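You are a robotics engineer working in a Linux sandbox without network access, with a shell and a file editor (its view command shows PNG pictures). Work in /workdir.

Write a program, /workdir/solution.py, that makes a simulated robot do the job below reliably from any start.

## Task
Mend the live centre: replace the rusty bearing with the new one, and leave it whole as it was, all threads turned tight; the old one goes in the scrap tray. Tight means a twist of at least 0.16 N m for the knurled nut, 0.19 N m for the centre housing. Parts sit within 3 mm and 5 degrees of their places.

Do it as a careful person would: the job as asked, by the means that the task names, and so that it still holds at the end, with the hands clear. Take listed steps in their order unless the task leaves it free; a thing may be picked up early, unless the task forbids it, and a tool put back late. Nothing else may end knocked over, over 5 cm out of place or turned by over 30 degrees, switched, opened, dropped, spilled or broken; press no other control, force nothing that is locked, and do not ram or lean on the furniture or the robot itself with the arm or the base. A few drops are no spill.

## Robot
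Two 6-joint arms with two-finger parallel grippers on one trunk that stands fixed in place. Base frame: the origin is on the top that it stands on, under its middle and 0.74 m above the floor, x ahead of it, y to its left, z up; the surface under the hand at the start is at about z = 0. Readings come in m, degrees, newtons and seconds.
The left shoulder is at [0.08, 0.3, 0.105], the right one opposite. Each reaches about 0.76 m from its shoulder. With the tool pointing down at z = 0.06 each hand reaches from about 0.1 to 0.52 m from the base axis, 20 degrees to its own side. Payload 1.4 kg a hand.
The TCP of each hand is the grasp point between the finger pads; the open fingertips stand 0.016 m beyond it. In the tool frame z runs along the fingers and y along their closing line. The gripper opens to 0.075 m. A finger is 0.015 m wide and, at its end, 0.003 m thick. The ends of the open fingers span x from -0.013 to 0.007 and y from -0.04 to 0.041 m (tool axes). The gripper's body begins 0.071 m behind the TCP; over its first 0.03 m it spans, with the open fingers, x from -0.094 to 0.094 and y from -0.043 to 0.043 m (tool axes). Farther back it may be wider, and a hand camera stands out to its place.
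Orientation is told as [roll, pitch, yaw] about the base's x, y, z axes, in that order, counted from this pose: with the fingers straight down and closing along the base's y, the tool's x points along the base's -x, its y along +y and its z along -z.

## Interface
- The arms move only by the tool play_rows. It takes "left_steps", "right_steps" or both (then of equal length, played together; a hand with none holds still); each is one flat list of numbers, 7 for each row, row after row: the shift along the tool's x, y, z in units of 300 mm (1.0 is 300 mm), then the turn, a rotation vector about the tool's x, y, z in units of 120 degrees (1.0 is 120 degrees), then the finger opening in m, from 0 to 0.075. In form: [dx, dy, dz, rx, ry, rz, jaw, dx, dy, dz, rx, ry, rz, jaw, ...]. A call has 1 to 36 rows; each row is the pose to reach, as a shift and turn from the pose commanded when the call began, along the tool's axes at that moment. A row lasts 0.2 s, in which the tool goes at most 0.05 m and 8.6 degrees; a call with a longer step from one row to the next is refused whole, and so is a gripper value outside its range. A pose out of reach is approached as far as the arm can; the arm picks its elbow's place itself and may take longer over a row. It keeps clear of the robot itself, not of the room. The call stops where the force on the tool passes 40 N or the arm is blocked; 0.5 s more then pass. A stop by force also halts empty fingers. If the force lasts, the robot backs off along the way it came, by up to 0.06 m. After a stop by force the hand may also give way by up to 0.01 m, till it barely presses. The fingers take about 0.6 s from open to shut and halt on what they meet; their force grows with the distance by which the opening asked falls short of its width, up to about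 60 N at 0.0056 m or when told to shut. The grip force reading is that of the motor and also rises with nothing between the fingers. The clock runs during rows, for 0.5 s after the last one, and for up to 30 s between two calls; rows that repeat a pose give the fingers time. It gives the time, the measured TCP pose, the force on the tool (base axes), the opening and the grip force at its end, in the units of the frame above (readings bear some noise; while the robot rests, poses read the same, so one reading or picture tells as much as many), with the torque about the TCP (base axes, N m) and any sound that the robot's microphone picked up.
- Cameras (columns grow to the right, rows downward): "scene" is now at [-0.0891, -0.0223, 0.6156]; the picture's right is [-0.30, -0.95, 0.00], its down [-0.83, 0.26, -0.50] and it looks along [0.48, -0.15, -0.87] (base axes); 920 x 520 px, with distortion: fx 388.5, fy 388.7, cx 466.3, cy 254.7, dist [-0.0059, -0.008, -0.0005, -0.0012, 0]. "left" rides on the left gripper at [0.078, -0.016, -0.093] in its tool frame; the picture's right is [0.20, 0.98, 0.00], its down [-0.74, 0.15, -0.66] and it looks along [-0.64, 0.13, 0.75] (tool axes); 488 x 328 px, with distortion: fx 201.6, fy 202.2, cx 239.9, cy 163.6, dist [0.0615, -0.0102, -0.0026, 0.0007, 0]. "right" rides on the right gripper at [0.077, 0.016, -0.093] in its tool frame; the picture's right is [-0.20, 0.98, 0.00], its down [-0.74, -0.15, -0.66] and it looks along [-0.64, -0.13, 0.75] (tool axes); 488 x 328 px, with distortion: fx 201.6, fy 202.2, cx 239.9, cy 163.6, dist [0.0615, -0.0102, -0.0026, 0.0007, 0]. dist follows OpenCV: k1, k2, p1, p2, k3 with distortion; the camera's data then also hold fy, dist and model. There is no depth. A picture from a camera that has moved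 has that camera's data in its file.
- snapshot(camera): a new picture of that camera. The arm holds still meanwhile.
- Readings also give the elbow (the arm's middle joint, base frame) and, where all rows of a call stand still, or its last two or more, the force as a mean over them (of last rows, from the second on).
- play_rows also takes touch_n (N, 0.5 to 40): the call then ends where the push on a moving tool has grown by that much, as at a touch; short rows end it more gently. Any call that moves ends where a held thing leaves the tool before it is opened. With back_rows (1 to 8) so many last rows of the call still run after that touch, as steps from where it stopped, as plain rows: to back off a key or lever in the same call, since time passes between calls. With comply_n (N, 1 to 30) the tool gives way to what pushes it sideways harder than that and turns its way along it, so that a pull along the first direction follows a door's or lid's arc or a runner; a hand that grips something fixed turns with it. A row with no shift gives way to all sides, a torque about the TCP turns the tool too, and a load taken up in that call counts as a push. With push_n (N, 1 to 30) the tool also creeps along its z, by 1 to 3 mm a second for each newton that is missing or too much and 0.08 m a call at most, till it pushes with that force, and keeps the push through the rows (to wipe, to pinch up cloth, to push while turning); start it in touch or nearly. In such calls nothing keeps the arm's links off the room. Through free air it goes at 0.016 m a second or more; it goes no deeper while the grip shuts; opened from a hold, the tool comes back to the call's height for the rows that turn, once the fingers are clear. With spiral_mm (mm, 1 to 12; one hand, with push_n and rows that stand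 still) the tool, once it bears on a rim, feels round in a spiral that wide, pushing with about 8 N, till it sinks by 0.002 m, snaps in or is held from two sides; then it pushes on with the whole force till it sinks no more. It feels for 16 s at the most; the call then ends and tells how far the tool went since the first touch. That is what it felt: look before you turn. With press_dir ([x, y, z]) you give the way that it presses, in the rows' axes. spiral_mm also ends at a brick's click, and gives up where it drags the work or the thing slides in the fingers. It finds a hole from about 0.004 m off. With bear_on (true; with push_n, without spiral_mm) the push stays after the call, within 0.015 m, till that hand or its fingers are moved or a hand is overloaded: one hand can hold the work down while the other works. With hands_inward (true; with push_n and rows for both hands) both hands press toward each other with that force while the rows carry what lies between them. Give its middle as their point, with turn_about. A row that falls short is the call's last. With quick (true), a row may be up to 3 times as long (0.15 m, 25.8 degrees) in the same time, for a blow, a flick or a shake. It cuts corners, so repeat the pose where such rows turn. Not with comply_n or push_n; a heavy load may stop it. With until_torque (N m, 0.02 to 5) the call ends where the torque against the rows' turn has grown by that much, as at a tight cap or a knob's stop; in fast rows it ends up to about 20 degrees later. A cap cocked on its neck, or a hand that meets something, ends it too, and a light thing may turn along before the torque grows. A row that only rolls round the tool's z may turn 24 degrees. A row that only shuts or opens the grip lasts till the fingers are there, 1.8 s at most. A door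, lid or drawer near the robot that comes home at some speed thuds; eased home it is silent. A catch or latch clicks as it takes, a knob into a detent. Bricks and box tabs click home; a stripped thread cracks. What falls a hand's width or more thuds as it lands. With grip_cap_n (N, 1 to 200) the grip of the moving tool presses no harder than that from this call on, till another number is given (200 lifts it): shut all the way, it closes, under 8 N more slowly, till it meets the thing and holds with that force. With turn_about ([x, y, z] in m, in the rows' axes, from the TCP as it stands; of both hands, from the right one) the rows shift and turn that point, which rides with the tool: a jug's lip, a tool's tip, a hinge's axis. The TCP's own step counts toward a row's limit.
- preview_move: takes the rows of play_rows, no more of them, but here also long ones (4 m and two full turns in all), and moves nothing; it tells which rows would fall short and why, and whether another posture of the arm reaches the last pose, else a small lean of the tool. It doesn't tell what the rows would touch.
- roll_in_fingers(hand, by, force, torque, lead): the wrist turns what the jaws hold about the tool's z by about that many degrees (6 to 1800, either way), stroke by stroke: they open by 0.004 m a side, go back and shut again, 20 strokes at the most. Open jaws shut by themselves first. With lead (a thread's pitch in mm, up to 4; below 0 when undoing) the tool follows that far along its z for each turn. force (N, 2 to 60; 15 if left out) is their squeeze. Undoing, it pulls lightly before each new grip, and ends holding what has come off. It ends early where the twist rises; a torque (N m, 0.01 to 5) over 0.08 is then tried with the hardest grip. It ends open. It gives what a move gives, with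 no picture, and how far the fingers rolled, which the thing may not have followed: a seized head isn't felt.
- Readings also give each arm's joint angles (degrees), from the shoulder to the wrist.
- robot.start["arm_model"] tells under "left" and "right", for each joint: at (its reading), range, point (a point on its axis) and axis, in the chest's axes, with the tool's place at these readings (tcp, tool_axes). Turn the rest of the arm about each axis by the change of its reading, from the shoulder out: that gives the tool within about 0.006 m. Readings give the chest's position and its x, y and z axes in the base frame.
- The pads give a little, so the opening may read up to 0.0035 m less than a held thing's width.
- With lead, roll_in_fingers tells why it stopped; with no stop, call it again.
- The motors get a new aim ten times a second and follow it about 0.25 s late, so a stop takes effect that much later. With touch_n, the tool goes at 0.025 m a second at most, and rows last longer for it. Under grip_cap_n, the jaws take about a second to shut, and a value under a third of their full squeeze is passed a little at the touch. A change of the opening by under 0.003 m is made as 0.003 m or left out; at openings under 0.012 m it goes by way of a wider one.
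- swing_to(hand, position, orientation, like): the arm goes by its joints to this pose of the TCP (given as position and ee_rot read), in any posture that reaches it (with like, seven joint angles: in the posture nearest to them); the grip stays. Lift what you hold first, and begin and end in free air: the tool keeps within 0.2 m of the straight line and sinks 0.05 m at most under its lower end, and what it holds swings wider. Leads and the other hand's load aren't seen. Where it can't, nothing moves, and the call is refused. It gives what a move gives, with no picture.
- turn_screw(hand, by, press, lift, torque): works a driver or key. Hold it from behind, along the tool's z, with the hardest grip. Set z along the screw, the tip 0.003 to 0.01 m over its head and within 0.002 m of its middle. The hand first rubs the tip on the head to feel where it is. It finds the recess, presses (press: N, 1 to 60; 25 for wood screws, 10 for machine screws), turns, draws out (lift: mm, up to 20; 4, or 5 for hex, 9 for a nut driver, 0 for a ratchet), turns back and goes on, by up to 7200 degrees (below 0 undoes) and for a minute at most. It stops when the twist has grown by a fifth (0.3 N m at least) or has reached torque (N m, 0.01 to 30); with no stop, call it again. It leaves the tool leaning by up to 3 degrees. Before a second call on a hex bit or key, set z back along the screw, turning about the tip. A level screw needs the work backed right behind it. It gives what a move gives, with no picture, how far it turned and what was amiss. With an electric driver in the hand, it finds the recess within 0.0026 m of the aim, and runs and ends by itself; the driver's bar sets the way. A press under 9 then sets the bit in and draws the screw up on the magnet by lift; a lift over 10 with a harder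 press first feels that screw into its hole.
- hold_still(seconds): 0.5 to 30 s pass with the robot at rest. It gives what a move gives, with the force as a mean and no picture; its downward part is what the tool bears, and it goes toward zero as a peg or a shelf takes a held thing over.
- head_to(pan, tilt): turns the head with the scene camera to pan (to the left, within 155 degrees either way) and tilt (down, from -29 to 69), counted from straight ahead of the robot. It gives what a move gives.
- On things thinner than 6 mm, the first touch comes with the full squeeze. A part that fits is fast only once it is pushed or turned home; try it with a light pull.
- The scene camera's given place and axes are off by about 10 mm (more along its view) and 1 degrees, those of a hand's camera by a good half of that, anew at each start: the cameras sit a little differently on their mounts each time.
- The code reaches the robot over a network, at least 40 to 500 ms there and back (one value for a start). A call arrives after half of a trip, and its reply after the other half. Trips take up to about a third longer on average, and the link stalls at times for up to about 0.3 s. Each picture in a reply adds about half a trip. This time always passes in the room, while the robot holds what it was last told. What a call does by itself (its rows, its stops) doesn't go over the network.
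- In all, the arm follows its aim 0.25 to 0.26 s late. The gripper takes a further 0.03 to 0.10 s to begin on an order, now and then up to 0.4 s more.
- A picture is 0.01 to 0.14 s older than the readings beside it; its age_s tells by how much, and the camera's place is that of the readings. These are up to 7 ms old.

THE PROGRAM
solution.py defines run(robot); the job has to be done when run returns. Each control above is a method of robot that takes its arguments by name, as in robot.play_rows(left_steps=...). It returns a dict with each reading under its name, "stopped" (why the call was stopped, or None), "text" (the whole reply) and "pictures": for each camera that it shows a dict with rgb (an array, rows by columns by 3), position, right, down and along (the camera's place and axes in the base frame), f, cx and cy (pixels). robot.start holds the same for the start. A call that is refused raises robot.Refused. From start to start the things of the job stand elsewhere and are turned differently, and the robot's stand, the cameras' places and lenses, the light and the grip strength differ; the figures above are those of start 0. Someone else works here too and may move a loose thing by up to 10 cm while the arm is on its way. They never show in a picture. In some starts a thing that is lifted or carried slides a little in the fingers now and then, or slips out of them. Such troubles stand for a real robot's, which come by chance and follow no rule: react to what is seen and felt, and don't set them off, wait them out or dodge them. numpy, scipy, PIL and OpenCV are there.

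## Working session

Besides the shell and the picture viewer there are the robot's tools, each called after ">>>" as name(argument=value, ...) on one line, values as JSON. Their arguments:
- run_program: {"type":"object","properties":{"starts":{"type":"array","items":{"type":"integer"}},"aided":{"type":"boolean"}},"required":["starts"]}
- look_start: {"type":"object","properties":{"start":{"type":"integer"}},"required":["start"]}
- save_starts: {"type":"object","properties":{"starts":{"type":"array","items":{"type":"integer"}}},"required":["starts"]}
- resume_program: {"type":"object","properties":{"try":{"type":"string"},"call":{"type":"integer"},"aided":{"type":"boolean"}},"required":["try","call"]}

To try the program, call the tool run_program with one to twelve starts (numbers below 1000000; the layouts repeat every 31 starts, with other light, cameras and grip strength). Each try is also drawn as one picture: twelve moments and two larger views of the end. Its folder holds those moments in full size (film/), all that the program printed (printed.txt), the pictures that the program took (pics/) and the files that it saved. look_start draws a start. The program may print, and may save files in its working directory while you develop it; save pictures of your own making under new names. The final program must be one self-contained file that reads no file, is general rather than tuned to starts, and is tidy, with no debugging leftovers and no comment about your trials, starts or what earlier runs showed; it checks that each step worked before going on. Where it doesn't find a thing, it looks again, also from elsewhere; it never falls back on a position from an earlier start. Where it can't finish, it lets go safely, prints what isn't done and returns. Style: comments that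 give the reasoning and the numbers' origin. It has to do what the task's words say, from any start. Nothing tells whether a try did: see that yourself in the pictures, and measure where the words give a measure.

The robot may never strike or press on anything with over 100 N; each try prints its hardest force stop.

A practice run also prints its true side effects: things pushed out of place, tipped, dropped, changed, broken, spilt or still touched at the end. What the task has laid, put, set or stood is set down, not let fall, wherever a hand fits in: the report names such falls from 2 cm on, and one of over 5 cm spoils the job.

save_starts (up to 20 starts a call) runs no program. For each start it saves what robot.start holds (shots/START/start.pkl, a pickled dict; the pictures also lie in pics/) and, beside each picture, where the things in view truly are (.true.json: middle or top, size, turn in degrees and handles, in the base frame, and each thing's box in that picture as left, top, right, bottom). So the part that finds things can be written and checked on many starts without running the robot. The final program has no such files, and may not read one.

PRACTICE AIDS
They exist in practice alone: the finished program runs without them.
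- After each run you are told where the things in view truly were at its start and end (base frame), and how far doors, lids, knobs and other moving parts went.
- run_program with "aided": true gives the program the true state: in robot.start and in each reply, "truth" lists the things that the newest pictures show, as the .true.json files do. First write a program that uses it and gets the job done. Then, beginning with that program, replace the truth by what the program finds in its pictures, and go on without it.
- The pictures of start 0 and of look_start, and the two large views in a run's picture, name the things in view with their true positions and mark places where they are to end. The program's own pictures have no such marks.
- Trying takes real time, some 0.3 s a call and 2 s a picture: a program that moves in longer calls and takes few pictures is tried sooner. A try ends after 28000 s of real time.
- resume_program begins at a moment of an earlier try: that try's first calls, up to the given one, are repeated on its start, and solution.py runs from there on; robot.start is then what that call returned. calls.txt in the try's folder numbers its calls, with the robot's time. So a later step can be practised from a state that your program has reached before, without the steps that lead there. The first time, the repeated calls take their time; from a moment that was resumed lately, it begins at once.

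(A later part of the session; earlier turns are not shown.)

```bash
cd /workdir; cat dev/src/e_things.py
```

```text
from d_vision import *


# ---------------------------------------------------------------- the things, as measured in pictures

PITCH = 0.0015                              # of both threads
SHOULDER, SHAFT_TOP = 0.114, 0.126          # between these heights the shaft is the nut's thinner thread
TIP = 0.016                                 # the fingertips stand this far beyond the TCP
TIP_HALF = 0.006                            # half their width
PLATE, PLATE_TOP = (0.045, 0.062), 0.010
CLAMP, CLAMP_TOP = (0.026, 0.032), 0.034
TRAY, TRAY_TOP, TRAY_FLOOR = (0.065, 0.050), 0.025, 0.004
LEAFLET, LEAFLET_TOP, LEAFLET_LEAN = (0.210, 0.0755), 0.265, 29.5     # a sheet that leans back over its foot
LEAFLET_HEEL = 0.042                        # the foot goes this much farther back
BORE = 0.008
BEVEL = 0.00015                             # a ring's rounded edges show so far inside its corners
RING_SLACK = (0.95, 0.3, 0.15)              # a flat top may mirror the dark hand or a lamp, so its lightness says little


@dataclass(eq=False)
class Part:
    """A ring of the stack.  Its frame is in the middle of its underside."""
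    name: str
    radius: float
    height: float
    seat: float                             # the height of its underside when it is in place
    tint: tuple                             # of the band halfway across its top
    band: tuple = None                      # a polished ring mirrors the table but for this band of its top
    drop: float = 0                         # the band's colour goes so far down the sides
    turns: float = 0                        # of its thread
    turned: float = 0                       # how many of them are undone
    mounted: bool = True                    # on the shaft
    spot: np.ndarray = None                 # where it was last seen: under its waist, as low as it reaches
    axis: np.ndarray = None                 # given where it does not stand upright on the bare table
    not_at: tuple = ()                      # where it seemed to be, and could not be had
    shift: np.ndarray = None                # how far off the axis it seemed to be when it was on it
    sure: bool = True                       # false after a fall, until the fingers have had it again
    weight, taper, reversible = 0.0, 0.0, True
    # How it may come to rest, as [height of its lowest point, level rotation vector]: flat on the
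    # table, the tray's floor, the plate or another ring; leaning; or on its edge.
    LIES = np.roll(np.vstack([np.outer([0, TRAY_FLOOR, PLATE_TOP, 0.02], UP), circle(np.pi / 2, 0, 12, 0, 165),
                              *(circle(np.radians(18 * k), 0, 2 + 4 * k) for k in (1, 2, 3, 4))]), 1, 1)

    @property
    def balls(self):
        return np.c_[circle(self.radius - 0.006, self.height / 2, 4), [0.007] * 4]

    @property
    def width(self):
        return 2 * self.radius

    @property
    def gape(self):                         # the opening for going round it
        return self.width + 0.018

    @property
    def waist(self):
        return self.height / 2

    def waist_height(self, axis):
        """Over its lowest point."""
        return self.radius * norm(axis[..., :2]) + self.waist * np.abs(axis[..., 2])

    def lying(self, values):
        """Its frames for [spot, level rotation vector]."""
        M = nudge(values @ np.eye(5, 6))
        M[..., :3, 3] += self.waist_height(M[..., :3, 2])[..., None] * UP - self.waist * M[..., :3, 2]
        return M

    def askew(self, yaw):
        """The share of its axis that lies along the closing line of a hand with this yaw."""
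        return np.abs(about(2, yaw)[..., 1] @ self.axis)

    def pick_up(self):
        self.spot, self.axis, self.not_at, self.mounted, self.sure = None, None, (), False, True

    def lose(self):
        self.spot, self.axis, self.not_at = None, None, (*self.not_at, self.spot)

    def fall_on_shaft(self):
        self.pick_up()
        self.mounted, self.turned, self.sure = True, self.turns, False

    def blocks(self, at):
        if self.axis is None:
            return self.upright_blocks(at)
        long = self.height / 2 * norm(self.axis[:2]) + self.radius * abs(self.axis[2])
        return [block(at + (self.height / 2 - self.waist) * self.axis, (long, self.radius), 0,
                      at[2] + 2 * self.waist_height(self.axis), atand(self.axis[1], self.axis[0]))]

    def upright_blocks(self, at):
        return [block(at, radius=self.radius, top=at[2] + self.height)]

    def tumbled_shape(self):
        """As it looks on any ground and from any side.  Spots inside its wall always show on it."""
        r, h = self.radius - BEVEL, self.height
        face = ([arc(self.band[1], h, 0, 330, 12, HUE), arc(self.band[0], h, 0, 315, 8, HUE, (-1, 0))] if self.band and not self.drop
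                else [arc(0.006 if self.turns else BORE - 0.0003, h, 0, 315, 8, ANY)])
        return Shape(lambda eye: np.vstack([arc(r, 0, -75, 75, 12, ANY), arc(r, h, 105, 255, 12, ANY), flanks(eye, r, 0, h, 5, ANY), *face]),
                     circle(np.mean(self.band), h, 12) if self.band else circle((r + BORE) / 2, h / 2, 12), self.tint, RING_SLACK, round=True)

    def shape(self, ground=TABLE, on_shaft=False):
        r, h = self.radius, self.height
        inner, outer = self.band or (BORE, r)
        far = 115 if on_shaft else 172      # the shaft hides the far side
        if self.band:
            edges = [arc(outer, h - self.drop, -75, 75, 12, HUE), arc(outer, h, 95, far, 6, HUE), arc(outer, h, -far, -95, 6, HUE)]
            if inner > BORE + 0.001 or not on_shaft:
                edges.append(arc(inner, h, -75, 75, 7, HUE, (-1, 0)))
            if not on_shaft:
                edges.append(arc(inner, h - self.drop, 110, 250, 6, HUE, (-1, 0)))
        else:
            edges = [arc(r - BEVEL, BEVEL, -80, 80, 14, ground), arc(r - BEVEL, h - BEVEL, -70, 70, 5, ANY),
                     arc(r - BEVEL, h - BEVEL, 95, far, 7, ground), arc(r - BEVEL, h - BEVEL, -far, -95, 7, ground)]
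        return Shape(lambda eye: np.vstack(edges), circle((inner + outer) / 2, h, 12, -far, far), self.tint, RING_SLACK, round=True)


class Housing(Part):
    weight, taper, width, gape = 7.5, 0.008, 0.0237, 0.06       # the width is the shank's, where it is held
    SHANK, BAND, BODY = 0.011, (0.051, 0.079), 0.093
    waist, reversible, LIES = np.mean(BAND), False, np.roll(circle(np.pi / 2, 0, 48), 1, 1)

    @property
    def balls(self):
        return np.array([[0, 0, z, self.radius + 0.003] for z in (0.02, 0.05, 0.08)])

    def upright_blocks(self, at):
        return [block(at, radius=self.radius, top=at[2] + self.BODY), block(at, radius=self.SHANK, top=at[2] + self.height)]

    def tumbled_shape(self):
        upright = self.shape()
        return Shape(lambda eye: np.vstack([upright.outline(eye), flanks(eye, self.radius, 0, self.BAND[0], 8, ANY), arc(self.radius, 0, -70, 70, 8, ANY)]),
                     upright.spots, self.tint, RING_SLACK, round=True)

    def shape(self, ground=TABLE, on_shaft=False):
        r, (low, high) = self.radius, self.BAND

        def outline(eye):
            return np.vstack([flanks(eye, r, low, high, 8, DARK), arc(r, low, -70, 70, 14, DARK, (0, -1)),
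                              arc(r, high, -70, 70, 14, DARK, (0, 1)), arc(0.0096, self.height, 100, 260, 8, ANY, (0.7, 0.7)),
                              flanks(eye, 0.0116, self.BODY + 0.01, self.height, 8, ANY, 0.0017)])
        spots = np.vstack([circle(r, z, 5, -60, 60) for z in (low + 0.007, high - 0.007)])
        return Shape(outline, spots, self.tint, round=True)


def parts():
    """The housing, the rings from the top down as the leaflet shows them, and the new bearing."""
    return [Housing("centre housing", 0.0235, 0.156, 0.046, (-1.0, -0.1, -0.03), turns=3.3),
            Part("knurled nut", 0.0147, 0.012, 0.115, (-0.8, -0.36, -0.09), turns=6.1),
            Part("green seal", 0.014, 0.008, 0.106, (-0.3, -0.47, 0.45)),
            Part("red bearing", 0.016, 0.009, 0.097, (-0.25, 0.38, -0.35), band=(0.0105, 0.0133)),
            Part("distance ring", 0.012, 0.008, 0.089, (-0.9, -0.3, -0.08)),
            Part("thrust race", 0.016, 0.012, 0.077, (-0.1, -0.3, -0.07), band=(0.0082, 0.0158), drop=0.0027),
            Part("brass spacer", 0.013, 0.014, 0.063, (-0.2, 0.8, 0.22)),
            Part("rusty bearing", 0.0175, 0.011, 0.052, (-0.8, 0.25, -0.1)),
            Part("new bearing", 0.0175, 0.011, 0.052, (-0.2, -0.82, -0.11), band=(0.0106, 0.0148), mounted=False)]


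def rummage(view, part, places):
    """The best match of a part that has come to rest anyhow, at one of these places."""
    shape, eye, turned_over = part.tumbled_shape(), view.frame[:3, 3], frame(part.height * UP, about(0, 180))

    def place(values):                      # a ring's two faces are alike, so the one that shows counts as its top
        M = inverse(view.frame) @ part.lying(values)
        return np.where((part.reversible & (facing_share(M) < 0))[..., None, None], M @ turned_over, M)

    def facing_share(M):
        return (-(M[..., :3, 2] * M[..., :3, 3]).sum(-1) - part.waist) / norm(M[..., :3, 3])

    def edge_on(M):                         # seen so, a ring is a box, and fits on any straight edge
        return part.reversible & (facing_share(M) < 0.3)

    # Every lie is tried on the rays to the 300 places where its colour stands out most.
    places = places[::1 if part.reversible else 5] + part.radius / 2 * UP
    like = likeness(view.layers[..., :3], shape.tint, shape.slack) * view.open * (1 - view.layers[..., 3])
    inner, outer = (view.sample(like, view.pixels(apply(inverse(view.frame), places)[:, None] + circle(k * part.radius, 0, 12))).mean(-1)
                    for k in (0.75, 1.7))
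    rays, lies = places[np.argsort(0.6 * outer - inner)[:300]] - eye, np.c_[np.zeros((len(part.LIES), 2)), part.LIES]
    heights = apply(part.lying(lies), part.waist * UP[None])[:, 0, 2]
    guesses = (lies + (eye + rays[:, None] * ((heights - eye[2]) / rays[:, 2:])[..., None]) @ np.diag([1, 1, 0, 0, 0])[:3]).reshape(-1, 5)
    placed = shape.facing(place(guesses))
    score = (contrast_score(view, shape, shape.outline(np.array([0.1, 0, 0.1])), placed, view.gap) + colour_score(view, shape, placed)
             - 0.15 * edge_on(placed) - 0.05 * guesses[:, 3:].any(1))
    matches = []
    for _ in range(6):
        best = guesses[score.argmax()]
        matches.append(match(view, shape, place, best, [0.002, 0.002, 0.004, 0.15, 0.15], view.gap, tries=400))
        matches[-1].outline -= 0.2 * edge_on(place(matches[-1].values))
        score[(norm(guesses[:, :2] - best[:2]) < 0.012) & (norm(guesses[:, 3:] - best[3:]) < 0.3)] = -9
    return max(matches, key=lambda m: 2 * m.merit + m.outline + m.contrast + m.colour)


def fixture_outline(eye):
    """The dark plate and the bright top of the clamp, where the live centre does not hide them."""
    column = [block((0, 0), radius=0.026, top=0.14), block((0, 0), radius=0.013, top=0.2)]
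    clamp = block((0, 0), CLAMP, 0.002, CLAMP_TOP + 0.001)
    return np.vstack([unhidden(box_outline(eye, PLATE, PLATE_TOP, 0, 16, TABLE), eye, column + [clamp]),
                      unhidden(box_outline(eye, CLAMP, CLAMP_TOP, CLAMP_TOP, 10, LIGHT), eye, column)])


def on_leaflet(across, up):
    """A point of the leaflet's front, whose frame has its y pointing away from the reader."""
    return stack(across * LEAFLET[0], (2 * up - 1) * LEAFLET[1], up * LEAFLET_TOP)


def leaflet_outline(eye):
    edges = [straight(on_leaflet(-1, 0), on_leaflet(1, 0), (0, -1, 0), 24, TABLE, 0.02)]
    for side in (-1, 1):                    # seen from beyond its end, a side stands before the foot
        kind = LIGHT if side * eye[0] > LEAFLET[0] else TABLE
        edges.append(straight(on_leaflet(side, 0), on_leaflet(side, 0.55), (side, 0, 0), 12, kind))
    return np.vstack(edges)


def feet_outline(eye):
    """The robot's two foot plates, without the stretches that the arms hide."""
    edges = box_outline(eye, FOOT, 0.002, 0.002, 20, TABLE)
    edges = edges[(edges[:, 1] > 0.05) | (edges[:, 0] < -0.03) & (edges[:, 1] < -0.04)]
    edges[:, :2] += (0.06, -0.3)
    return np.vstack([edges, edges * [1, -1, 1, 1, -1, 1, 1, -1, 1, 1]])


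def finger_points(opening, side, points):
    """Points of a finger, given in mm with y counted from its pad."""
    return (np.array(points) / 1000 + [0, opening / 2, 0]) * [1, side, 1]


def fingers_outline(opening):
    edges = []
    for side in (-1, 1):
        tip, pad, heel, back, knee, root = finger_points(opening, side, [
            (5.1, 2.8, 16), (5.1, 0, 16), (-7.7, 0, 16), (-42.8, 1.5, -25), (5.1, 7.6, -10.9), (5.1, 21.9, -45)])
        out = np.array([0, side, 0])
        edges += [straight(tip, knee, out, 10, DARK), straight(knee, root, out, 14, DARK), straight(tip, pad, UP, 3, DARK, 0.35),
                  straight(pad, heel, -out, 4, DARK, 0.25), straight(heel, back, -out, 14, DARK)]
    return np.vstack(edges)


FINGER_HULLS = ([(5, 3, 16), (5, 0, 16), (-8, 0, 16), (5, 7.6, -11), (-43, 1.5, -25), (5, 0, -25)],
                [(5, 7.6, -11), (5, 0, -11), (-43, 1.5, -25), (6, 30, -60), (6, 0, -60), (-60, 3, -60)],
                [(-70, -40, -60), (-70, 20, -60), (10, 20, -60), (10, -40, -60), (20, 20, -100), (20, -40, -100)])
FIXTURE = Shape(fixture_outline, lattice([-0.03, 0, 0.03], [-0.052, 0.052], [PLATE_TOP]) * [0.8, 0.9, 1], (-0.7, -0.37, -0.08))
SCRAP_TRAY = Shape(lambda eye: box_outline(eye, np.subtract(TRAY, 0.0015), TRAY_TOP, 0.002, 10, TABLE),
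                   lattice([-0.048, 0, 0.048], [-0.034, 0, 0.034], [0.015]), (-0.3, 0.85, -0.15), (0.5, 0.35, 0.15))
LEAFLET_FRONT = Shape(leaflet_outline, on_leaflet(*lattice(np.linspace(-0.93, 0.93, 8), [0.03, 0.3, 0.65]).T), (0.35, -0.2, -0.05), (0.35, 0.13, 0.08))
```

```bash
cd /workdir; sed -n 1,215p dev/src/f_bench.py
```

```text
from e_things import *


# ---------------------------------------------------------------- the bench: where things are

TIPS_POINT = np.array([-0.001, 0, TIP])     # between the fingertips, in the tool frame
TCP = np.zeros(3)
# The hand's three poses at the housing: on it, lifting it, and drawn back along the fingers to look at it.
LIFT, DRAWN_BACK = np.outer([0, 0.06, 0], UP), np.outer([0, 0, 0.085], UP)
TILTS = (0, -10, 10, -20, 20, -30, 30, -34, 40, 46)     # beyond these the gripper's body meets the table
# The merit that a match needs: as a rule; where any lie is allowed, which makes chance fits likelier;
# and to rule out that a fallen part leans on something.
SURE, SURE_TUMBLED, SURE_FLAT = 0.5, 0.62, 0.8


class Bench:
    """Knows what stands where, looks for things, and takes the arms past them."""

    def __init__(self, robot):
        self.robot = robot
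        self.arms = [Arm(robot, side) for side in ("left", "right")]
        self.parts = parts()
        self.housing, self.nut, *self.rings, self.rusty, self.new = self.parts
        self.fixture = self.tray = self.leaflet = None      # [x, y, z, yaw]
        self.arm = self.helper = self.free = self.wall = None
        self.stowed = set()

    # -- obstacles and ways

    def other(self, arm):
        return self.arms[arm is self.arms[0]]

    @property
    def sheet(self):
        return block(self.leaflet, LEAFLET, 0, LEAFLET_TOP, self.leaflet[3], LEAFLET_LEAN)

    @property
    def clamp(self):
        return block(self.fixture, CLAMP, 0, CLAMP_TOP, self.fixture[3])

    @property
    def feet(self):
        return [block(arm.base, FOOT, 0, FOOT_TOP) for arm in self.arms]

    def blocks(self, arm, without=()):
        other = self.other(arm)
        found = [*MAST, *self.feet,
                 block(other.base - [0.06, 0], (0.06, 0), 0.065 + arm.berth, 0.7),                 # the folded arm
                 block(other.base + [0.1, 0], (0.12, 0), 0.09, 0.7, bottom=0.35), self.clamp, self.sheet, self.wall]
        if "plate" not in without:
            found.append(block(self.fixture, PLATE, 0, PLATE_TOP, self.fixture[3]))
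        if self.tray is not None and "tray" not in without:
            found += [block(self.tray[:3] + (TRAY[k % 2] - 0.003) * out, (0, TRAY[1 - k % 2] - 0.003), 0.003, TRAY_TOP, self.tray[3] + 90 * k)
                      for k, out in enumerate(circle(1, 0, 4, self.tray[3]))]      # its four walls
        if "shaft" not in without:
            found += [block(self.fixture, radius=0.022, top=0.052), block(self.fixture, radius=BORE, top=SHAFT_TOP)]
        for part in self.parts:
            at = self.place_of(part)
            if at is not None and part not in without and not (part.mounted and "shaft" in without):
                found += part.blocks(at)
        return found

    def place_of(self, part):
        if any(arm.held is part for arm in self.arms):
            return None
        return self.on_axis(part.seat + part.turned * PITCH) if part.mounted else part.spot

    def on_axis(self, z):
        return np.r_[self.fixture[:2], z]

    def seeming_axis(self, part, z):
        """Where a held part seems to be when it is on the axis; a ring goes by the last three that were gauged."""
        gauged = [part] if part is self.housing else [*self.rings, self.new]
        # The joints' play leaves a ring about 1 mm nearer to the arm's base than it seems; the housing's
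        # weight bends the hand by 1.5 degrees more than the motors read, which makes that 2 mm at its rim.
        lag = (0.002 if part is self.housing else 0.0009) * about(2, self.arm.bearing_to(self.fixture))[:, 0]
        return self.on_axis(z) + lag + np.median([p.shift for p in gauged if p.shift is not None][:3] or [TCP], 0)

    def least_tilt(self):
        """Over the shaft joint 4 may run out; a ring that is to stay level there is held with this tilt."""
        arm = self.arm
        upright = np.r_[self.on_axis(SHAFT_TOP + 0.027), arm.bearing_to(self.fixture), 0]
        return max(pose_of(arm.placed(arm.joints(upright), arm.error))[4], 0)

    def stance(self, arm, points, in_tool, without=(), **options):
        yaw, tilt, room = stances(arm, np.array(points), in_tool, self.blocks(arm, without), **options)
        say(f"  stance yaw_rel {wrap(yaw-arm.bearing_to(np.array(points[0]))):.0f} tilt {tilt:.0f} room {room*1000:.0f}")  #DEV
        if room < -0.003 - arm.berth:       # the balls stand out so far beyond the true hand
            raise Cramped("the hand has no room there")
        return yaw, tilt

    def go(self, arm, pose, **options):
        """Takes one arm to a pose, once the other is out of its way."""
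        self.stow(self.other(arm))
        self.stowed.discard(arm)
        arm.at_shaft = False
        self.travel(arm, pose, **options)

    def travel(self, arm, pose, **options):
        heavy = arm.held is self.housing    # it would swing in the fingers if it were tipped or hurried
        poses = route(arm, pose, self.blocks(arm), 0.6 if heavy else 1.0, heavy)
        for leg in np.split(poses, [-5] if heavy and len(poses) > 8 else []):   # a halt to feel if it has slid
            done = arm.follow(leg, **options)
            self.check_hold(arm)
            if not done and norm(arm.pose[:3] - leg[-1, :3]) > 0.015:
                raise Trouble("the arm was stopped on its way")

    def check_hold(self, arm):
        if arm.held and not arm.has(arm.held, slid=True):
            raise Trouble(f"the {arm.held.name} slipped out")
        if arm.held is self.housing and abs(arm.opening - arm.pinch) > 0.0009:  # 1 cm along its taper
            raise Trouble("it slid in the fingers")

    def stow(self, *arms):
        """Folds arms up and back, over their own feet and out of the head camera's view."""
        for arm in (a for a in arms if a not in self.stowed):
            # Never turned outward: there it would hide the table, or meet a wall.
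            inward = -np.sign(arm.base[1])
            bearing = inward * np.clip(inward * arm.bearing_to(arm.pose), 0, 15)
            self.travel(arm, np.r_[arm.base + 0.22 * about(2, bearing)[:2, 0], 0.41, bearing, 65], jaw=min(arm.jaw, 0.04), rest=1)
            self.stowed.add(arm)

    # -- pictures

    def snap(self, camera):
        return View(self.robot.snapshot(camera=camera)["pictures"][camera])

    def head_view(self, view):
        """The robot's own feet show how the head camera truly sits."""
        view.learn_table(np.vstack([circle(r, 0, 25, -110, 110) for r in (0.07, 0.085, 0.1)]))     # round the mast
        for arm in self.arms:
            for centre, radius in zip(*body(arm, arm.q)):
                view.hide(apply(inverse(view.frame), centre + 0.7 * radius * lattice(*[[-1, 1]] * 3)))
        told = view.frame
        feet = match(view, Shape(feet_outline), lambda x: inverse(told @ nudge(x)), np.zeros(6),
                     [0.008, 0.008, 0.014, 0.014, 0.014, 0.014], gap=4, tries=2500)
        say("  feet", feet)  #DEV
        if feet.merit > SURE:
            view.frame = told @ nudge(feet.values)
        keep_view(view, "head")  #DEV
        return view

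    def head_look(self, pan=0):
        self.robot.head_to(pan=pan, tilt=62)
        return self.head_view(self.snap("scene"))

    def survey(self):
        """A head picture of the whole table."""
        self.stow(*self.arms)
        return self.head_look()

    def look(self, arm):
        view = self.snap(arm.side)
        # The joints may have crept since the last reply; the picture tells where they stood.
        arm.take_in(arm.chain.joints(view.frame @ inverse(arm.told_camera)))
        view.frame, to_camera = arm.tool @ arm.camera, inverse(arm.camera)
        for side in (-1, 1):
            for hull in FINGER_HULLS:
                view.hide(apply(to_camera, finger_points(arm.opening, side, hull)))
        spots = self.free[self.in_sight(view, self.free, [block(a.base, FOOT, 0, 0.14) for a in self.arms])]
        view.learn_table(spots[norm(spots - view.frame[:3, 3]).argsort()], arm.table)
        arm.table = view.table
        keep_view(view, arm.side)  #DEV
        return view

    def in_sight(self, view, places, others):
        """Which places of the table are not behind the mast, the leaflet, the clamp or these other blocks."""
        rays = np.linspace(places + 0.008 * UP, view.frame[:3, 3], 20)[:-4]
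        return distances(rays, [*MAST, self.sheet, self.clamp, *others]).min((0, 2)) > 0

    def hide_held(self, arm, view):
        if arm.held:
            corners = np.vstack([circle(arm.held.radius + 0.001, z, 12) for z in (-0.001, arm.held.height + 0.001)])
            view.hide(apply(inverse(arm.camera) @ arm.grasp, corners))

    def find_camera(self, arm, view):
        """The fingers' outline shows how the hand camera truly sits on the gripper."""
        edges = fingers_outline(arm.opening)
        fingers = match(view, Shape(lambda eye: edges), lambda x: inverse(arm.told_camera @ nudge(x)), np.zeros(6),
                        [0.004, 0.004, 0.008, 0.008, 0.008, 0.008], gap=4, tries=3000)
        say("  fingers", arm.side, fingers)  #DEV
        if fingers.outline >= arm.camera_share:
            arm.camera, arm.camera_share = arm.told_camera @ nudge(fingers.values), fingers.outline

    def sight_fixture(self, arm):
        """Looks, and corrects the arm's joint offsets by where the fixture shows."""
        view = self.look(arm)
        clear = view.open.copy()
        self.hide_held(arm, view)
        fixture = frame(self.fixture[:3], about(2, self.fixture[3]))
        for widen in (1, 5):
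            doubt = arm.doubt + np.diag((widen * arm.DRIFT) ** 2)
            seen = match(view, FIXTURE, lambda e: inverse(arm.placed(arm.q, e) @ arm.camera) @ fixture, arm.steady, doubt,
                         gap=4, tries=500 if arm.calibrated and widen == 1 else 3000)
            if seen.merit > SURE and seen.outline > 0.7:
                before = arm.pose  #DEV
                arm.learn(seen.values, doubt, seen.doubt)
                say("  fixture", str(seen)[:26], arm.error * ([1] * 6 + [1e3] * 3 + [1, 1]), "shift", (arm.pose - before) * [1e3, 1e3, 1e3, 1, 1])  #DEV
                view.frame, view.open = arm.tool @ arm.camera, clear
                return view
            say("  fixture NOT SEEN", seen)  #DEV
        raise Trouble("the fixture does not show in the hand camera")

    def fit_held(self, arm, view, guess, doubt, tries=1200):
        """The held part's frame in the tool's, and the share of its outline that bears this out."""
        seen = match(view, arm.held.shape(ANY), lambda x: inverse(arm.camera) @ guess @ nudge(x), np.zeros(6), doubt, tries=tries)
        say("  held", arm.held.name, seen, tint_of(view, arm.held.shape(ANY), inverse(arm.camera) @ guess @ nudge(seen.values)))  #DEV
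        return guess @ nudge(seen.values), seen.outline     # its colour says little in the hand's shadow

    def sight_taken(self, arm, height_doubt):
        """The camera looks down at 40 degrees, so it cannot tell ahead from up.  While the ring still
        lies on the table its height is known, and a picture tells where it sits across the pads."""
        grasp, share = self.fit_held(arm, self.look(arm), arm.taken, [0.0025, 0.0005, height_doubt, 0.005, 0.005, 0.001])
        if share > 0.6:
            arm.grasp = arm.taken = grasp
```

```bash
cd /workdir; sed -n 215,430p dev/src/f_bench.py
```

```text
            arm.grasp = arm.taken = grasp
        say("  taken", arm.grasp[:3, 3] * 1000)  #DEV

    def sight_held(self, arm, view):
        """Measures how far the held part has slid down; the housing may also have swung between the pads."""
        heavy = arm.held is self.housing
        grasp, share = self.fit_held(arm, view, arm.taken, [0.003, 0.0005, 0.002, 0.005, 0.07, 0.001] if heavy else
                                     [0.0004, 0.0003, 0.003, 0.005, 0.01, 0.001])
        if heavy and (share < 0.8 or abs(arm.opening - arm.pinch) > 0.0009):
            wider = self.fit_held(arm, view, arm.grasp, [0.012, 0.001, 0.02, 0.01, 0.15, 0.001], 6000)
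            if wider[1] > max(share + 0.1, 0.65):
                grasp, share = wider
                arm.taken = grasp
        if share > 0.65:
            arm.grasp = grasp
        arm.pinch = arm.opening
        say("  grasp", arm.grasp[:3, 3] * 1000, "level at", round(level_tilt(arm), 1))  #DEV
        check_held(arm)  #DEV

    def gauge(self, arm):
        """Half a pixel at the plate is millimetres at the shaft's top.  A held ring that is round the
        shaft is known to be on its axis, so it shows how far the camera is out up there."""
        arm.line(arm.pose)
        self.sight_fixture(arm)
        arm.held.shift = arm.held_at - self.on_axis(arm.held_at[2])
        say("  gauged", arm.held.name, arm.held.shift * 1000)  #DEV
        check_held(arm)  #DEV

    def sight_mounted(self, part, view):
        """How far from its expected place a part on the shaft shows; None if it does not show there."""
        at, shape = self.place_of(part), part.shape(ANY, on_shaft=True)
        seen = match(view, shape, standing(view), [*at, 0], [0.0015, 0.0015, 0.002, 1], tries=1000)
        say("  mounted", part.name, seen, "off", (seen.values[:3] - at) * 1000, tint_of(view, shape, standing(view)(seen.values)))  #DEV
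        return seen.values[:3] - at if seen.merit > SURE and norm(seen.values[:2] - at[:2]) < 0.004 else None

    # -- finding things

    def map_table(self):
        for arm in self.arms:
            view = View(self.robot.start["pictures"][arm.side])
            arm.told_camera, arm.table = inverse(arm.chain.forward(arm.q)) @ view.frame, np.median(view.tints, (0, 1))
            self.find_camera(arm, view)
        # The hands start close to the leaflet, so it is found before they move.
        if not (self.spy_work(self.head_view(View(self.robot.start["pictures"]["scene"])))
                or any(self.spy_work(self.head_look(pan)) for pan in (0, 25, -25, 50, -50))):
            raise Trouble("the live centre or its leaflet is not to be seen")
        # The plate lies square to the wall, which is somewhere behind the leaflet and both hands.
        out = about(2, self.fixture[3])[:, 0]
        out = out * np.sign(out @ (self.leaflet[:3] - self.fixture[:3]))
        corners = apply(frame(self.leaflet[:3], about(2, self.leaflet[3])), stack([-LEAFLET[0], LEAFLET[0]], LEAFLET[1] + LEAFLET_HEEL, 0))
        depth = max((corners @ out).max(), *((body(arm, arm.q)[0] @ out).max() + 0.06 for arm in self.arms))
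        self.wall = block(out * (depth + 0.5), (0.5, 2), 0, 2, self.fixture[3])
        self.arm, self.helper = sorted(self.arms, key=lambda arm: norm(arm.base - self.fixture[:2]))
        view = self.survey()
        self.spy_work(view)
        # Parts are put only where 45 mm round about is bare table.
        spots = lattice(np.arange(-0.15, 0.5, 0.015), np.arange(-0.75, 0.75, 0.015), [0])
        around = np.vstack([circle(r, 0, 12) for r in (0.01, 0.028, 0.045)])
        self.free = spots[view.sample(view.layers[..., 3], view.project(spots[:, None] + around)).min(1) > 0.55]
        self.spy_tray(view)
        self.spy(self.new, view)

    def spy_work(self, view):
        """Finds the fixture and the leaflet, anywhere in front of the robot."""
        places = lattice(np.arange(-0.15, 0.55, 0.008), np.arange(-0.7, 0.7, 0.008), [0], np.arange(0, 180, 15))
        fixture = sweep(view, FIXTURE, places, [0.004, 0.004, 0.001, 5], gap=2.5)
        places = lattice(np.arange(0.15, 0.65, 0.012), np.arange(-0.5, 0.5, 0.025), [0], np.arange(-170, 11, 4))
        leaflet = sweep(view, LEAFLET_FRONT, places, [0.012, 0.02, 0.001, 3], gap=3.5)
        say("  fixture", fixture, "\n  leaflet", leaflet)  #DEV
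        if min(fixture.merit, leaflet.merit) > SURE:
            self.fixture, self.leaflet = fixture.values * [1, 1, 0, 1], leaflet.values * [1, 1, 0, 1]
        return min(fixture.merit, leaflet.merit) > SURE

    def spy_tray(self, view):
        places = lattice(np.arange(-0.1, 0.65, 0.012), np.arange(-0.75, 0.75, 0.012), [0], np.arange(0, 180, 15))
        seen = sweep(view, SCRAP_TRAY, places, [0.008, 0.008, 0.004, 7], gap=4)
        say("  tray", seen)  #DEV
        if seen.colour > 0.55 and seen.outline > 0.4:
            self.tray = seen.values
            return True
        return False

    def spy(self, part, view):
        """Searches all that a picture shows of the table, but for the other parts' places and false alarms."""
        places = lattice(np.arange(-0.2, 0.6, 0.0035), np.arange(-0.8, 0.8, 0.0035), [0])
        places = places[view.shows(view.project(places + min(part.waist, part.radius) * UP))]
        places = places[distances(places, [*MAST, *self.feet, self.sheet, self.wall]).min(-1) > 0]
        alarms = [spot for spot in part.not_at if (norm(np.subtract(part.not_at, spot)) < 0.02).sum() > 1]      # once may be chance
        for spot in alarms + [other.spot for other in self.parts if other is not part and other.spot is not None]:
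            places = places[norm(places[:, :2] - spot[:2]) > 0.016]
        if not len(places):
            return False
        seen = sweep(view, part.shape(), places @ np.eye(3, 4), [0.003, 0.003, 0.001, 1], view.gap)
        say("  spy", part.name, seen, tint_of(view, part.shape(), standing(view)(seen.values)))  #DEV
        return self.judge(part, view, seen, places, SURE_TUMBLED)

    def judge(self, part, view, upright, places, least):
        """Goes by the match of the upright part, unless another lie at one of these places is better."""
        least = max(least, upright.merit + 0.1 * (part.axis is None))       # with more freedom it fits a little better anyway
        if upright.merit < (SURE if part.sure else SURE_FLAT) and self.spy_tumbled(part, view, places, least):
            return True
        if upright.merit > SURE:
            part.spot, part.axis = upright.values[:3], None
        return upright.merit > SURE

    def spy_tumbled(self, part, view, places, least):
        """Looks for a part in any lie, at those places that are on the table and near enough to make it out."""
        eye = view.frame[:3, 3]
        places = places[(norm(places - eye) < 2 * eye[2] + 0.1) & (KDTree(np.r_[self.free, [self.fixture[:3]]]).query(places)[0] < 0.09)]
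        others = [b for other in self.parts if other is not part and self.place_of(other) is not None for b in other.blocks(self.place_of(other))]
        places = places[self.in_sight(view, places, [self.wall, *others, *(block(arm.base, FOOT, 0, 0.01) for arm in self.arms)])]
        if len(places) < 10:
            return False
        seen = rummage(view, part, places)
        axis = part.lying(seen.values)[:3, 2]
        say("  rummage", part.name, seen, "lean", round(np.degrees(np.arccos(abs(axis[2])))))  #DEV
        if seen.merit > least:
            part.spot, part.sure = np.r_[seen.values[:2], max(seen.values[2], 0)], False
            part.axis = None if abs(axis[2]) > cosd(15) and part.spot[2] < 0.003 else axis     # the fit is good to so much
        return seen.merit > least

    def watch(self):
        """Someone may move the housing, the one loose thing that is tall enough to be in the arm's way."""
        part = self.housing
        if part.spot is not None and part.axis is None:
            view = self.head_look(round(0.4 * atand(part.spot[1], part.spot[0] + 0.09)))   # the feet stay in view
            if view.shows(view.project(part.spot + circle(part.radius, np.mean(part.BAND), 8))).all():
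                seen = match(view, part.shape(), standing(view), [*part.spot[:2], 0, 0], [0.007, 0.007, 0.002, 1], gap=2)
                say("  watch", seen)  #DEV
                if seen.merit < SURE:
                    self.spy(part, view)

    def is_bare(self, arm, view, spot):
        """Whether the table is empty for 35 mm round a spot, as far as it shows past the held part."""
        self.hide_held(arm, view)
        pixels = view.project(spot + np.vstack([circle(r, 0, int(r * 1500)) for r in np.arange(0.005, 0.036, 0.005)]))
        table = view.sample(view.layers[..., 3], pixels)[view.shows(pixels)]
        say("  bare", len(table), [int((table < t).sum()) for t in (0.02, 0.05, 0.1, 0.2, 0.3, 0.5)])  #DEV
        return (table < 0.05).sum() < 6     # even half a ring covers more of the 207 points

    def search(self, spy, name, near, height=0.16):
        """Looks with the hand from here, with the head, and with the hand from all over the table."""
        print(f"Looking for the {name}.")
        for arm in self.arms:
            if arm not in self.stowed and spy(self.look(arm)):
                return
        if spy(self.survey()) or any(spy(self.head_look(np.copysign(35, near[1]) * side)) for side in (1, -1)):
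            return
        posts = lattice(np.arange(-0.08, 0.4, 0.14), np.arange(-0.63, 0.7, 0.14), [height])
        posts = posts[norm(posts[:, None, :2] - self.free[:, :2]).min(1) < 0.07]
        posts = np.c_[posts, stances(self.arm, posts[:, None], TCP, self.blocks(self.arm), give=40)]
        posts = posts[posts[:, 5] > 0.015]
        viewed = posts[:, :2] + (height - 0.03) * about(2, posts[:, 3])[:, :2, 0]     # the camera looks ahead of the fingers
        for post in posts[norm(viewed - near[:2]).argsort()][:10]:
            with suppress(Trouble):
                self.go(self.arm, post[:5], rest=1)
                if spy(self.look(self.arm)):
                    return
        raise Trouble(f"the {name} is not to be found")

    # -- choosing places

    def free_spots(self, arms, apart):
        """Bare spots within reach, and how far each is from where the arms work with ease."""
        spots = self.free
        for arm in arms:
            spots = spots[np.abs(norm(spots[:, :2] - arm.base) - 0.28) < 0.13]
            spots = spots[distances(spots + 0.001 * UP, self.blocks(arm)).min(1) > apart]
        return spots, sum(np.maximum(np.abs(norm(spots[:, :2] - arm.base) - 0.29) - 0.08, 0)
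                          + 0.003 * np.maximum(np.abs(arm.bearing_to(spots)) - 80, 0) for arm in arms)

    def ring_spots(self, arms, count=1):
        """The handiest free spots: near the fixture, with room to put a ring and take it again."""
        spots, strain = self.free_spots(arms, 0.045)
        cost = norm(spots - self.fixture[:3]) + 3 * strain
        spots, cost = spots[cost.argsort()][:200], np.sort(cost)[:200]
        room = AMPLE
        for arm in arms:
            yaw, _, spare = stances(arm, spots[:, None] + np.outer([0.002, 0.04], UP), TIPS_POINT, self.blocks(arm), yaws=np.arange(-60, 61, 30)).T
            room, cost = np.minimum(room, spare), cost + 0.0007 * np.abs(yaw - arm.bearing_to(spots))
        cost += 8 * (AMPLE - room)
        chosen = []
        for k in cost.argsort():
            if len(chosen) < count and room[k] > 0.005 and all(norm(spots[k] - c) > 0.06 for c in chosen):
                chosen.append(spots[k])
        if not chosen:
            raise Trouble("there is no free place on the table")
        return chosen

    def housing_spot(self, arm, tilt):
        """The housing topples at a touch, so it goes where the arm will keep farthest from it."""
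        held, arm.held = arm.held, None
        ends = self.ring_spots([arm], 7) + [p[:3] for p in (self.tray, self.new.spot) if p is not None]
        ways = np.linspace(self.on_axis(0.16), np.array(ends) + 0.02 * UP, 6)
        poses = stack(*np.moveaxis(ways, -1, 0), arm.bearing_to(ways), 0).reshape(-1, 5)
        swing = stack(*self.on_axis(0.13), arm.bearing_to(self.fixture) + np.linspace(-120, 120, 12), 0)
        centres, radii = body(arm, arm.chain.joints(tool_frame(np.r_[poses, swing])))
        arm.held = held
        spots, strain = self.free_spots([arm], 0.07)
        spare = np.array([(distances(centres, self.housing.blocks(spot)).min(-1) - radii).min(-1) for spot in spots]).clip(max=0.07)
        room = stances(arm, spots[:, None] + LIFT, arm.grasp[:3, 3] + DRAWN_BACK, self.blocks(arm), (tilt,), np.arange(-40, 41, 20))[:, 2]
        score = 3 * room.clip(max=0.02) + spare.min(1) + 2 * spare.mean(1) - 0.04 * norm(spots - self.fixture[:3]) - 0.3 * strain
        if not len(spots) or room[score.argmax()] < 0:
            raise Trouble("there is no free place for the housing")
        say("  housing spot", spots[score.argmax()], room[score.argmax()], spare[score.argmax()].min())  #DEV
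        return spots[score.argmax()]


def level_tilt(arm):
    """The tilt of the tool at which the held part is level."""
    return float(atand(-arm.grasp[0, 2], -arm.grasp[2, 2]))
```

```bash
cd /workdir; ls runs/050_start132; grep -n "again\|===\|Stopped\|Looking" runs/050_start132/out.txt | head -120
```

```text
calls.txt
film
film.png
log.pkl
out.txt
pics
printed.txt
solution.py
views
25:=== centre housing: park
77:=== centre housing: park
107:=== knurled nut: park
174:=== knurled nut: park
195:=== green seal: park
206:=== green seal: park
226:=== red bearing: park
238:=== red bearing: park
257:=== distance ring: park
268:=== distance ring: park
288:=== thrust race: park
299:=== thrust race: park
304:PRINT Thrust race: the thrust race slipped out; trying again.
305:=== thrust race: park
312:PRINT Looking for the thrust race.
315:=== thrust race: park
330:=== thrust race: park
349:=== brass spacer: park
361:=== brass spacer: park
381:=== rusty bearing: scrap
393:=== rusty bearing: scrap
397:PRINT Rusty bearing: the rusty bearing slipped out; trying again.
398:=== rusty bearing: scrap
406:PRINT Looking for the rusty bearing.
430:=== rusty bearing: scrap
442:=== rusty bearing: scrap
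458:=== rusty bearing: scrap
465:=== rusty bearing: scrap
472:=== rusty bearing: scrap
480:=== rusty bearing: scrap
487:=== rusty bearing: scrap
494:=== rusty bearing: scrap
501:=== rusty bearing: scrap
509:=== rusty bearing: scrap
520:PRINT Rusty bearing: the fingers shut to 30 mm, which is not its width; trying again.
521:=== rusty bearing: scrap
540:PRINT Rusty bearing: the fingers shut to 30 mm, which is not its width; trying again.
541:=== rusty bearing: scrap
558:PRINT Rusty bearing: the fingers shut to 30 mm, which is not its width; trying again.
559:=== rusty bearing: scrap
575:PRINT Rusty bearing: the fingers shut to 30 mm, which is not its width; trying again.
576:=== rusty bearing: scrap
593:PRINT Rusty bearing: the fingers shut to 30 mm, which is not its width; trying again.
594:=== rusty bearing: scrap
610:PRINT Rusty bearing: the fingers shut to 30 mm, which is not its width; trying again.
611:=== rusty bearing: scrap
627:PRINT Rusty bearing: the fingers shut to 30 mm, which is not its width; trying again.
628:=== rusty bearing: scrap
642:=== rusty bearing: scrap
643:PRINT Looking for the rusty bearing.
666:=== rusty bearing: scrap
672:=== rusty bearing: scrap
680:=== rusty bearing: scrap
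681:PRINT Looking for the rusty bearing.
685:=== rusty bearing: scrap
696:PRINT Rusty bearing: the fingers shut to 30 mm, which is not its width; trying again.
697:=== rusty bearing: scrap
714:PRINT Rusty bearing: the fingers shut to 30 mm, which is not its width; trying again.
715:=== rusty bearing: scrap
732:PRINT Rusty bearing: the fingers shut to 30 mm, which is not its width; trying again.
733:=== rusty bearing: scrap
747:=== rusty bearing: scrap
748:PRINT Looking for the rusty bearing.
808:PRINT Rusty bearing: the rusty bearing is not to be found; trying again.
809:=== rusty bearing: scrap
853:PRINT Rusty bearing: the fingers shut to 15 mm, which is not its width; trying again.
854:PRINT Stopped: the rusty bearing would not go where it belongs. Not done: scrap the rusty bearing, mount the new bearing, mount the brass spacer, mount the thrust race, mount the distance ring, mount the red bearing, mount the green seal, mount the knurled nut, mount the centre housing
```

```bash
cd /workdir; ls runs/050_start137; grep -n "again\|===\|Stopped\|Looking" runs/050_start137/out.txt | head -120; cat dev/hook.py
```

```text
calls.txt
film
film.png
log.pkl
out.txt
pics
printed.txt
solution.py
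views
27:=== centre housing: park
85:=== centre housing: park
115:=== knurled nut: park
182:=== knurled nut: park
186:PRINT Knurled nut: the knurled nut slipped out; trying again.
187:=== knurled nut: park
195:PRINT Looking for the knurled nut.
210:=== knurled nut: park
218:=== knurled nut: park
219:PRINT Looking for the knurled nut.
229:=== knurled nut: park
239:=== knurled nut: park
240:PRINT Looking for the knurled nut.
255:=== knurled nut: park
264:=== knurled nut: park
273:=== knurled nut: park
282:=== knurled nut: park
283:PRINT Looking for the knurled nut.
293:=== knurled nut: park
302:=== knurled nut: park
315:=== knurled nut: park
316:PRINT Looking for the knurled nut.
326:=== knurled nut: park
335:=== knurled nut: park
338:PRINT Knurled nut: the hand has no room to get at it; trying again.
339:=== knurled nut: park
346:PRINT Looking for the knurled nut.
361:=== knurled nut: park
370:=== knurled nut: park
371:PRINT Looking for the knurled nut.
386:=== knurled nut: park
394:=== knurled nut: park
395:PRINT Looking for the knurled nut.
423:=== knurled nut: park
432:=== knurled nut: park
433:PRINT Looking for the knurled nut.
437:=== knurled nut: park
445:=== knurled nut: park
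446:PRINT Looking for the knurled nut.
456:=== knurled nut: park
464:=== knurled nut: park
465:PRINT Looking for the knurled nut.
479:=== knurled nut: park
482:PRINT Knurled nut: the arm was stopped on its way; trying again.
483:=== knurled nut: park
496:=== knurled nut: park
497:PRINT Looking for the knurled nut.
507:PRINT Stopped: the knurled nut would not go where it belongs. Not done: park the knurled nut, park the green seal, park the red bearing, park the distance ring, park the thrust race, park the brass spacer, scrap the rusty bearing, mount the new bearing, mount the brass spacer, mount the thrust race, mount the distance ring, mount the red bearing, mount the green seal, mount the knurled nut, mount the centre housing
# ---- development harness
import pickle as _pk, time as _time, traceback as _tb, copy as _copy
np.set_printoptions(precision=2,suppress=True,linewidth=220)
_OUT=[None]; _LAST={'clock':0,'n':0,'truth':None,'pic':0}
def say(*a):
    if _OUT[0] is None: _OUT[0]=open('out.txt','w')
    print(*a,file=_OUT[0],flush=True)
_print=print
def print(*a,**k):
    _print(*a,**k)
    if 'file' not in k: say('PRINT',*a)
def _pack(r):
    r=dict(r); r['pictures']={k:{**v,'rgb':cv2.imencode('.png',v['rgb'])[1]} for k,v in (r.get('pictures') or {}).items()}; return r
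def _unpack(r):
    r=dict(r); r['pictures']={k:{**v,'rgb':cv2.imdecode(v['rgb'],-1)} for k,v in r['pictures'].items()}; return r
def truth(name):
    for t in _LAST['truth'] or []:
        if name in t['name']: return t
_VIEWS=[]
def keep_view(v,name):
    flush_views(); _VIEWS.append((v,f"v{_LAST['n']:03d}_{name}.jpg"))
def flush_views():
    import os,sys; sys.path.insert(0,'/workdir/dev'); import viz
    os.makedirs('views',exist_ok=True)
    while _VIEWS:
        v,n=_VIEWS.pop(); viz.save(viz.draw(v,2),'views/'+n)
def tint_of(view,shape,placed):
    px=view.pixels(apply(shape.facing(placed),shape.spots)); ok=view.shows(px)
    return 'tint '+str(np.median(view.sample(view.layers,px)[ok],0)[:3]) if ok.any() else ''
def check_held(arm):
    key={'knurled nut':'nut','green seal':'seal','red bearing':'red','distance ring':'distance','thrust race':'thrust','brass spacer':'brass'}.get(arm.held.name,arm.held.name); t=truth(key)
    if t:
        M=arm.tool@arm.grasp; c=M[:3,3]+M[:3,2]*arm.held.height/2; say('  held est-true mm',(c-t['centre'])*1000,'tilt est',round(np.degrees(np.arccos(M[2,2])),1),'true',t['tilt'])
class Logged:
    def __init__(s,robot,write=True):
        s.robot=robot; s.start=robot.start; s.Refused=robot.Refused; s.f=open('log.pkl','wb') if write else None; s.keep('start',{},robot.start); s.seen={}
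    def keep(s,name,kw,r):
        if s.f: _pk.dump((name,kw,_pack(r)),s.f); s.f.flush()
        if r.get('truth'): _LAST['truth']=r['truth']
    def __getattr__(s,name):
        def call(**kw):
            try: r=getattr(s.robot,name)(**kw)
            except s.Refused as e:
                say('   REFUSED',name,str(e)[:300])
                if s.f: _pk.dump((name,kw,{'refused':str(e),'pictures':{}}),s.f)
                raise
            s.keep(name,kw,r); _LAST['n']+=1; _LAST['clock']=r.get('clock',_LAST['clock'])
            extra=[l for l in r['text'].split('\n') if l and not l.startswith(('left_','right_','clock','chest','head pan','truth','right joints allow','left joints allow','stops so far'))]
            side='left' if 'left_steps' in kw or kw.get('hand')=='left' else 'right'
            if name=='snapshot': say(f"    #{_LAST['n']} snapshot {kw['camera']}")
            elif side+'_position' in r: say(f"    #{_LAST['n']} t={r['clock']} {name[:5]} {side[0]} n={len(kw.get(side+'_steps',[]))//7} p={(np.array(r[side+'_position'])*1000).round(1).tolist()} e={r[side+'_ee_rot']} F={r[side+'_contact_force']} Tz={r[side+'_ft_torque'][2]} o={r[side+'_opening']} g={r[side+'_grip_force']}",extra or '')
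            for t in r.get('truth') or []:
                if 'centre' in t:
                    v=(t['centre'],t.get('tilt')); o=s.seen.get(t['name'])
                    if o is None or np.abs(np.subtract(o[0],v[0])).max()>0.0011 or abs((o[1] or 0)-(v[1] or 0))>1:
                        s.seen[t['name']]=v; say(f"        T {t['name']} {t['centre']} tilt {t.get('tilt')} z {t.get('foot_top_z')}")
            return r
        return call
_run=run
def run(robot):
    t=_time.time(); c=_time.process_time()
    try: _run(Logged(robot))
    except Exception: say(_tb.format_exc()); raise
    finally: flush_views(); say('END sim',_LAST['clock'],'calls',_LAST['n'],'real',round(_time.time()-t),'cpu',round(_time.process_time()-c))
```

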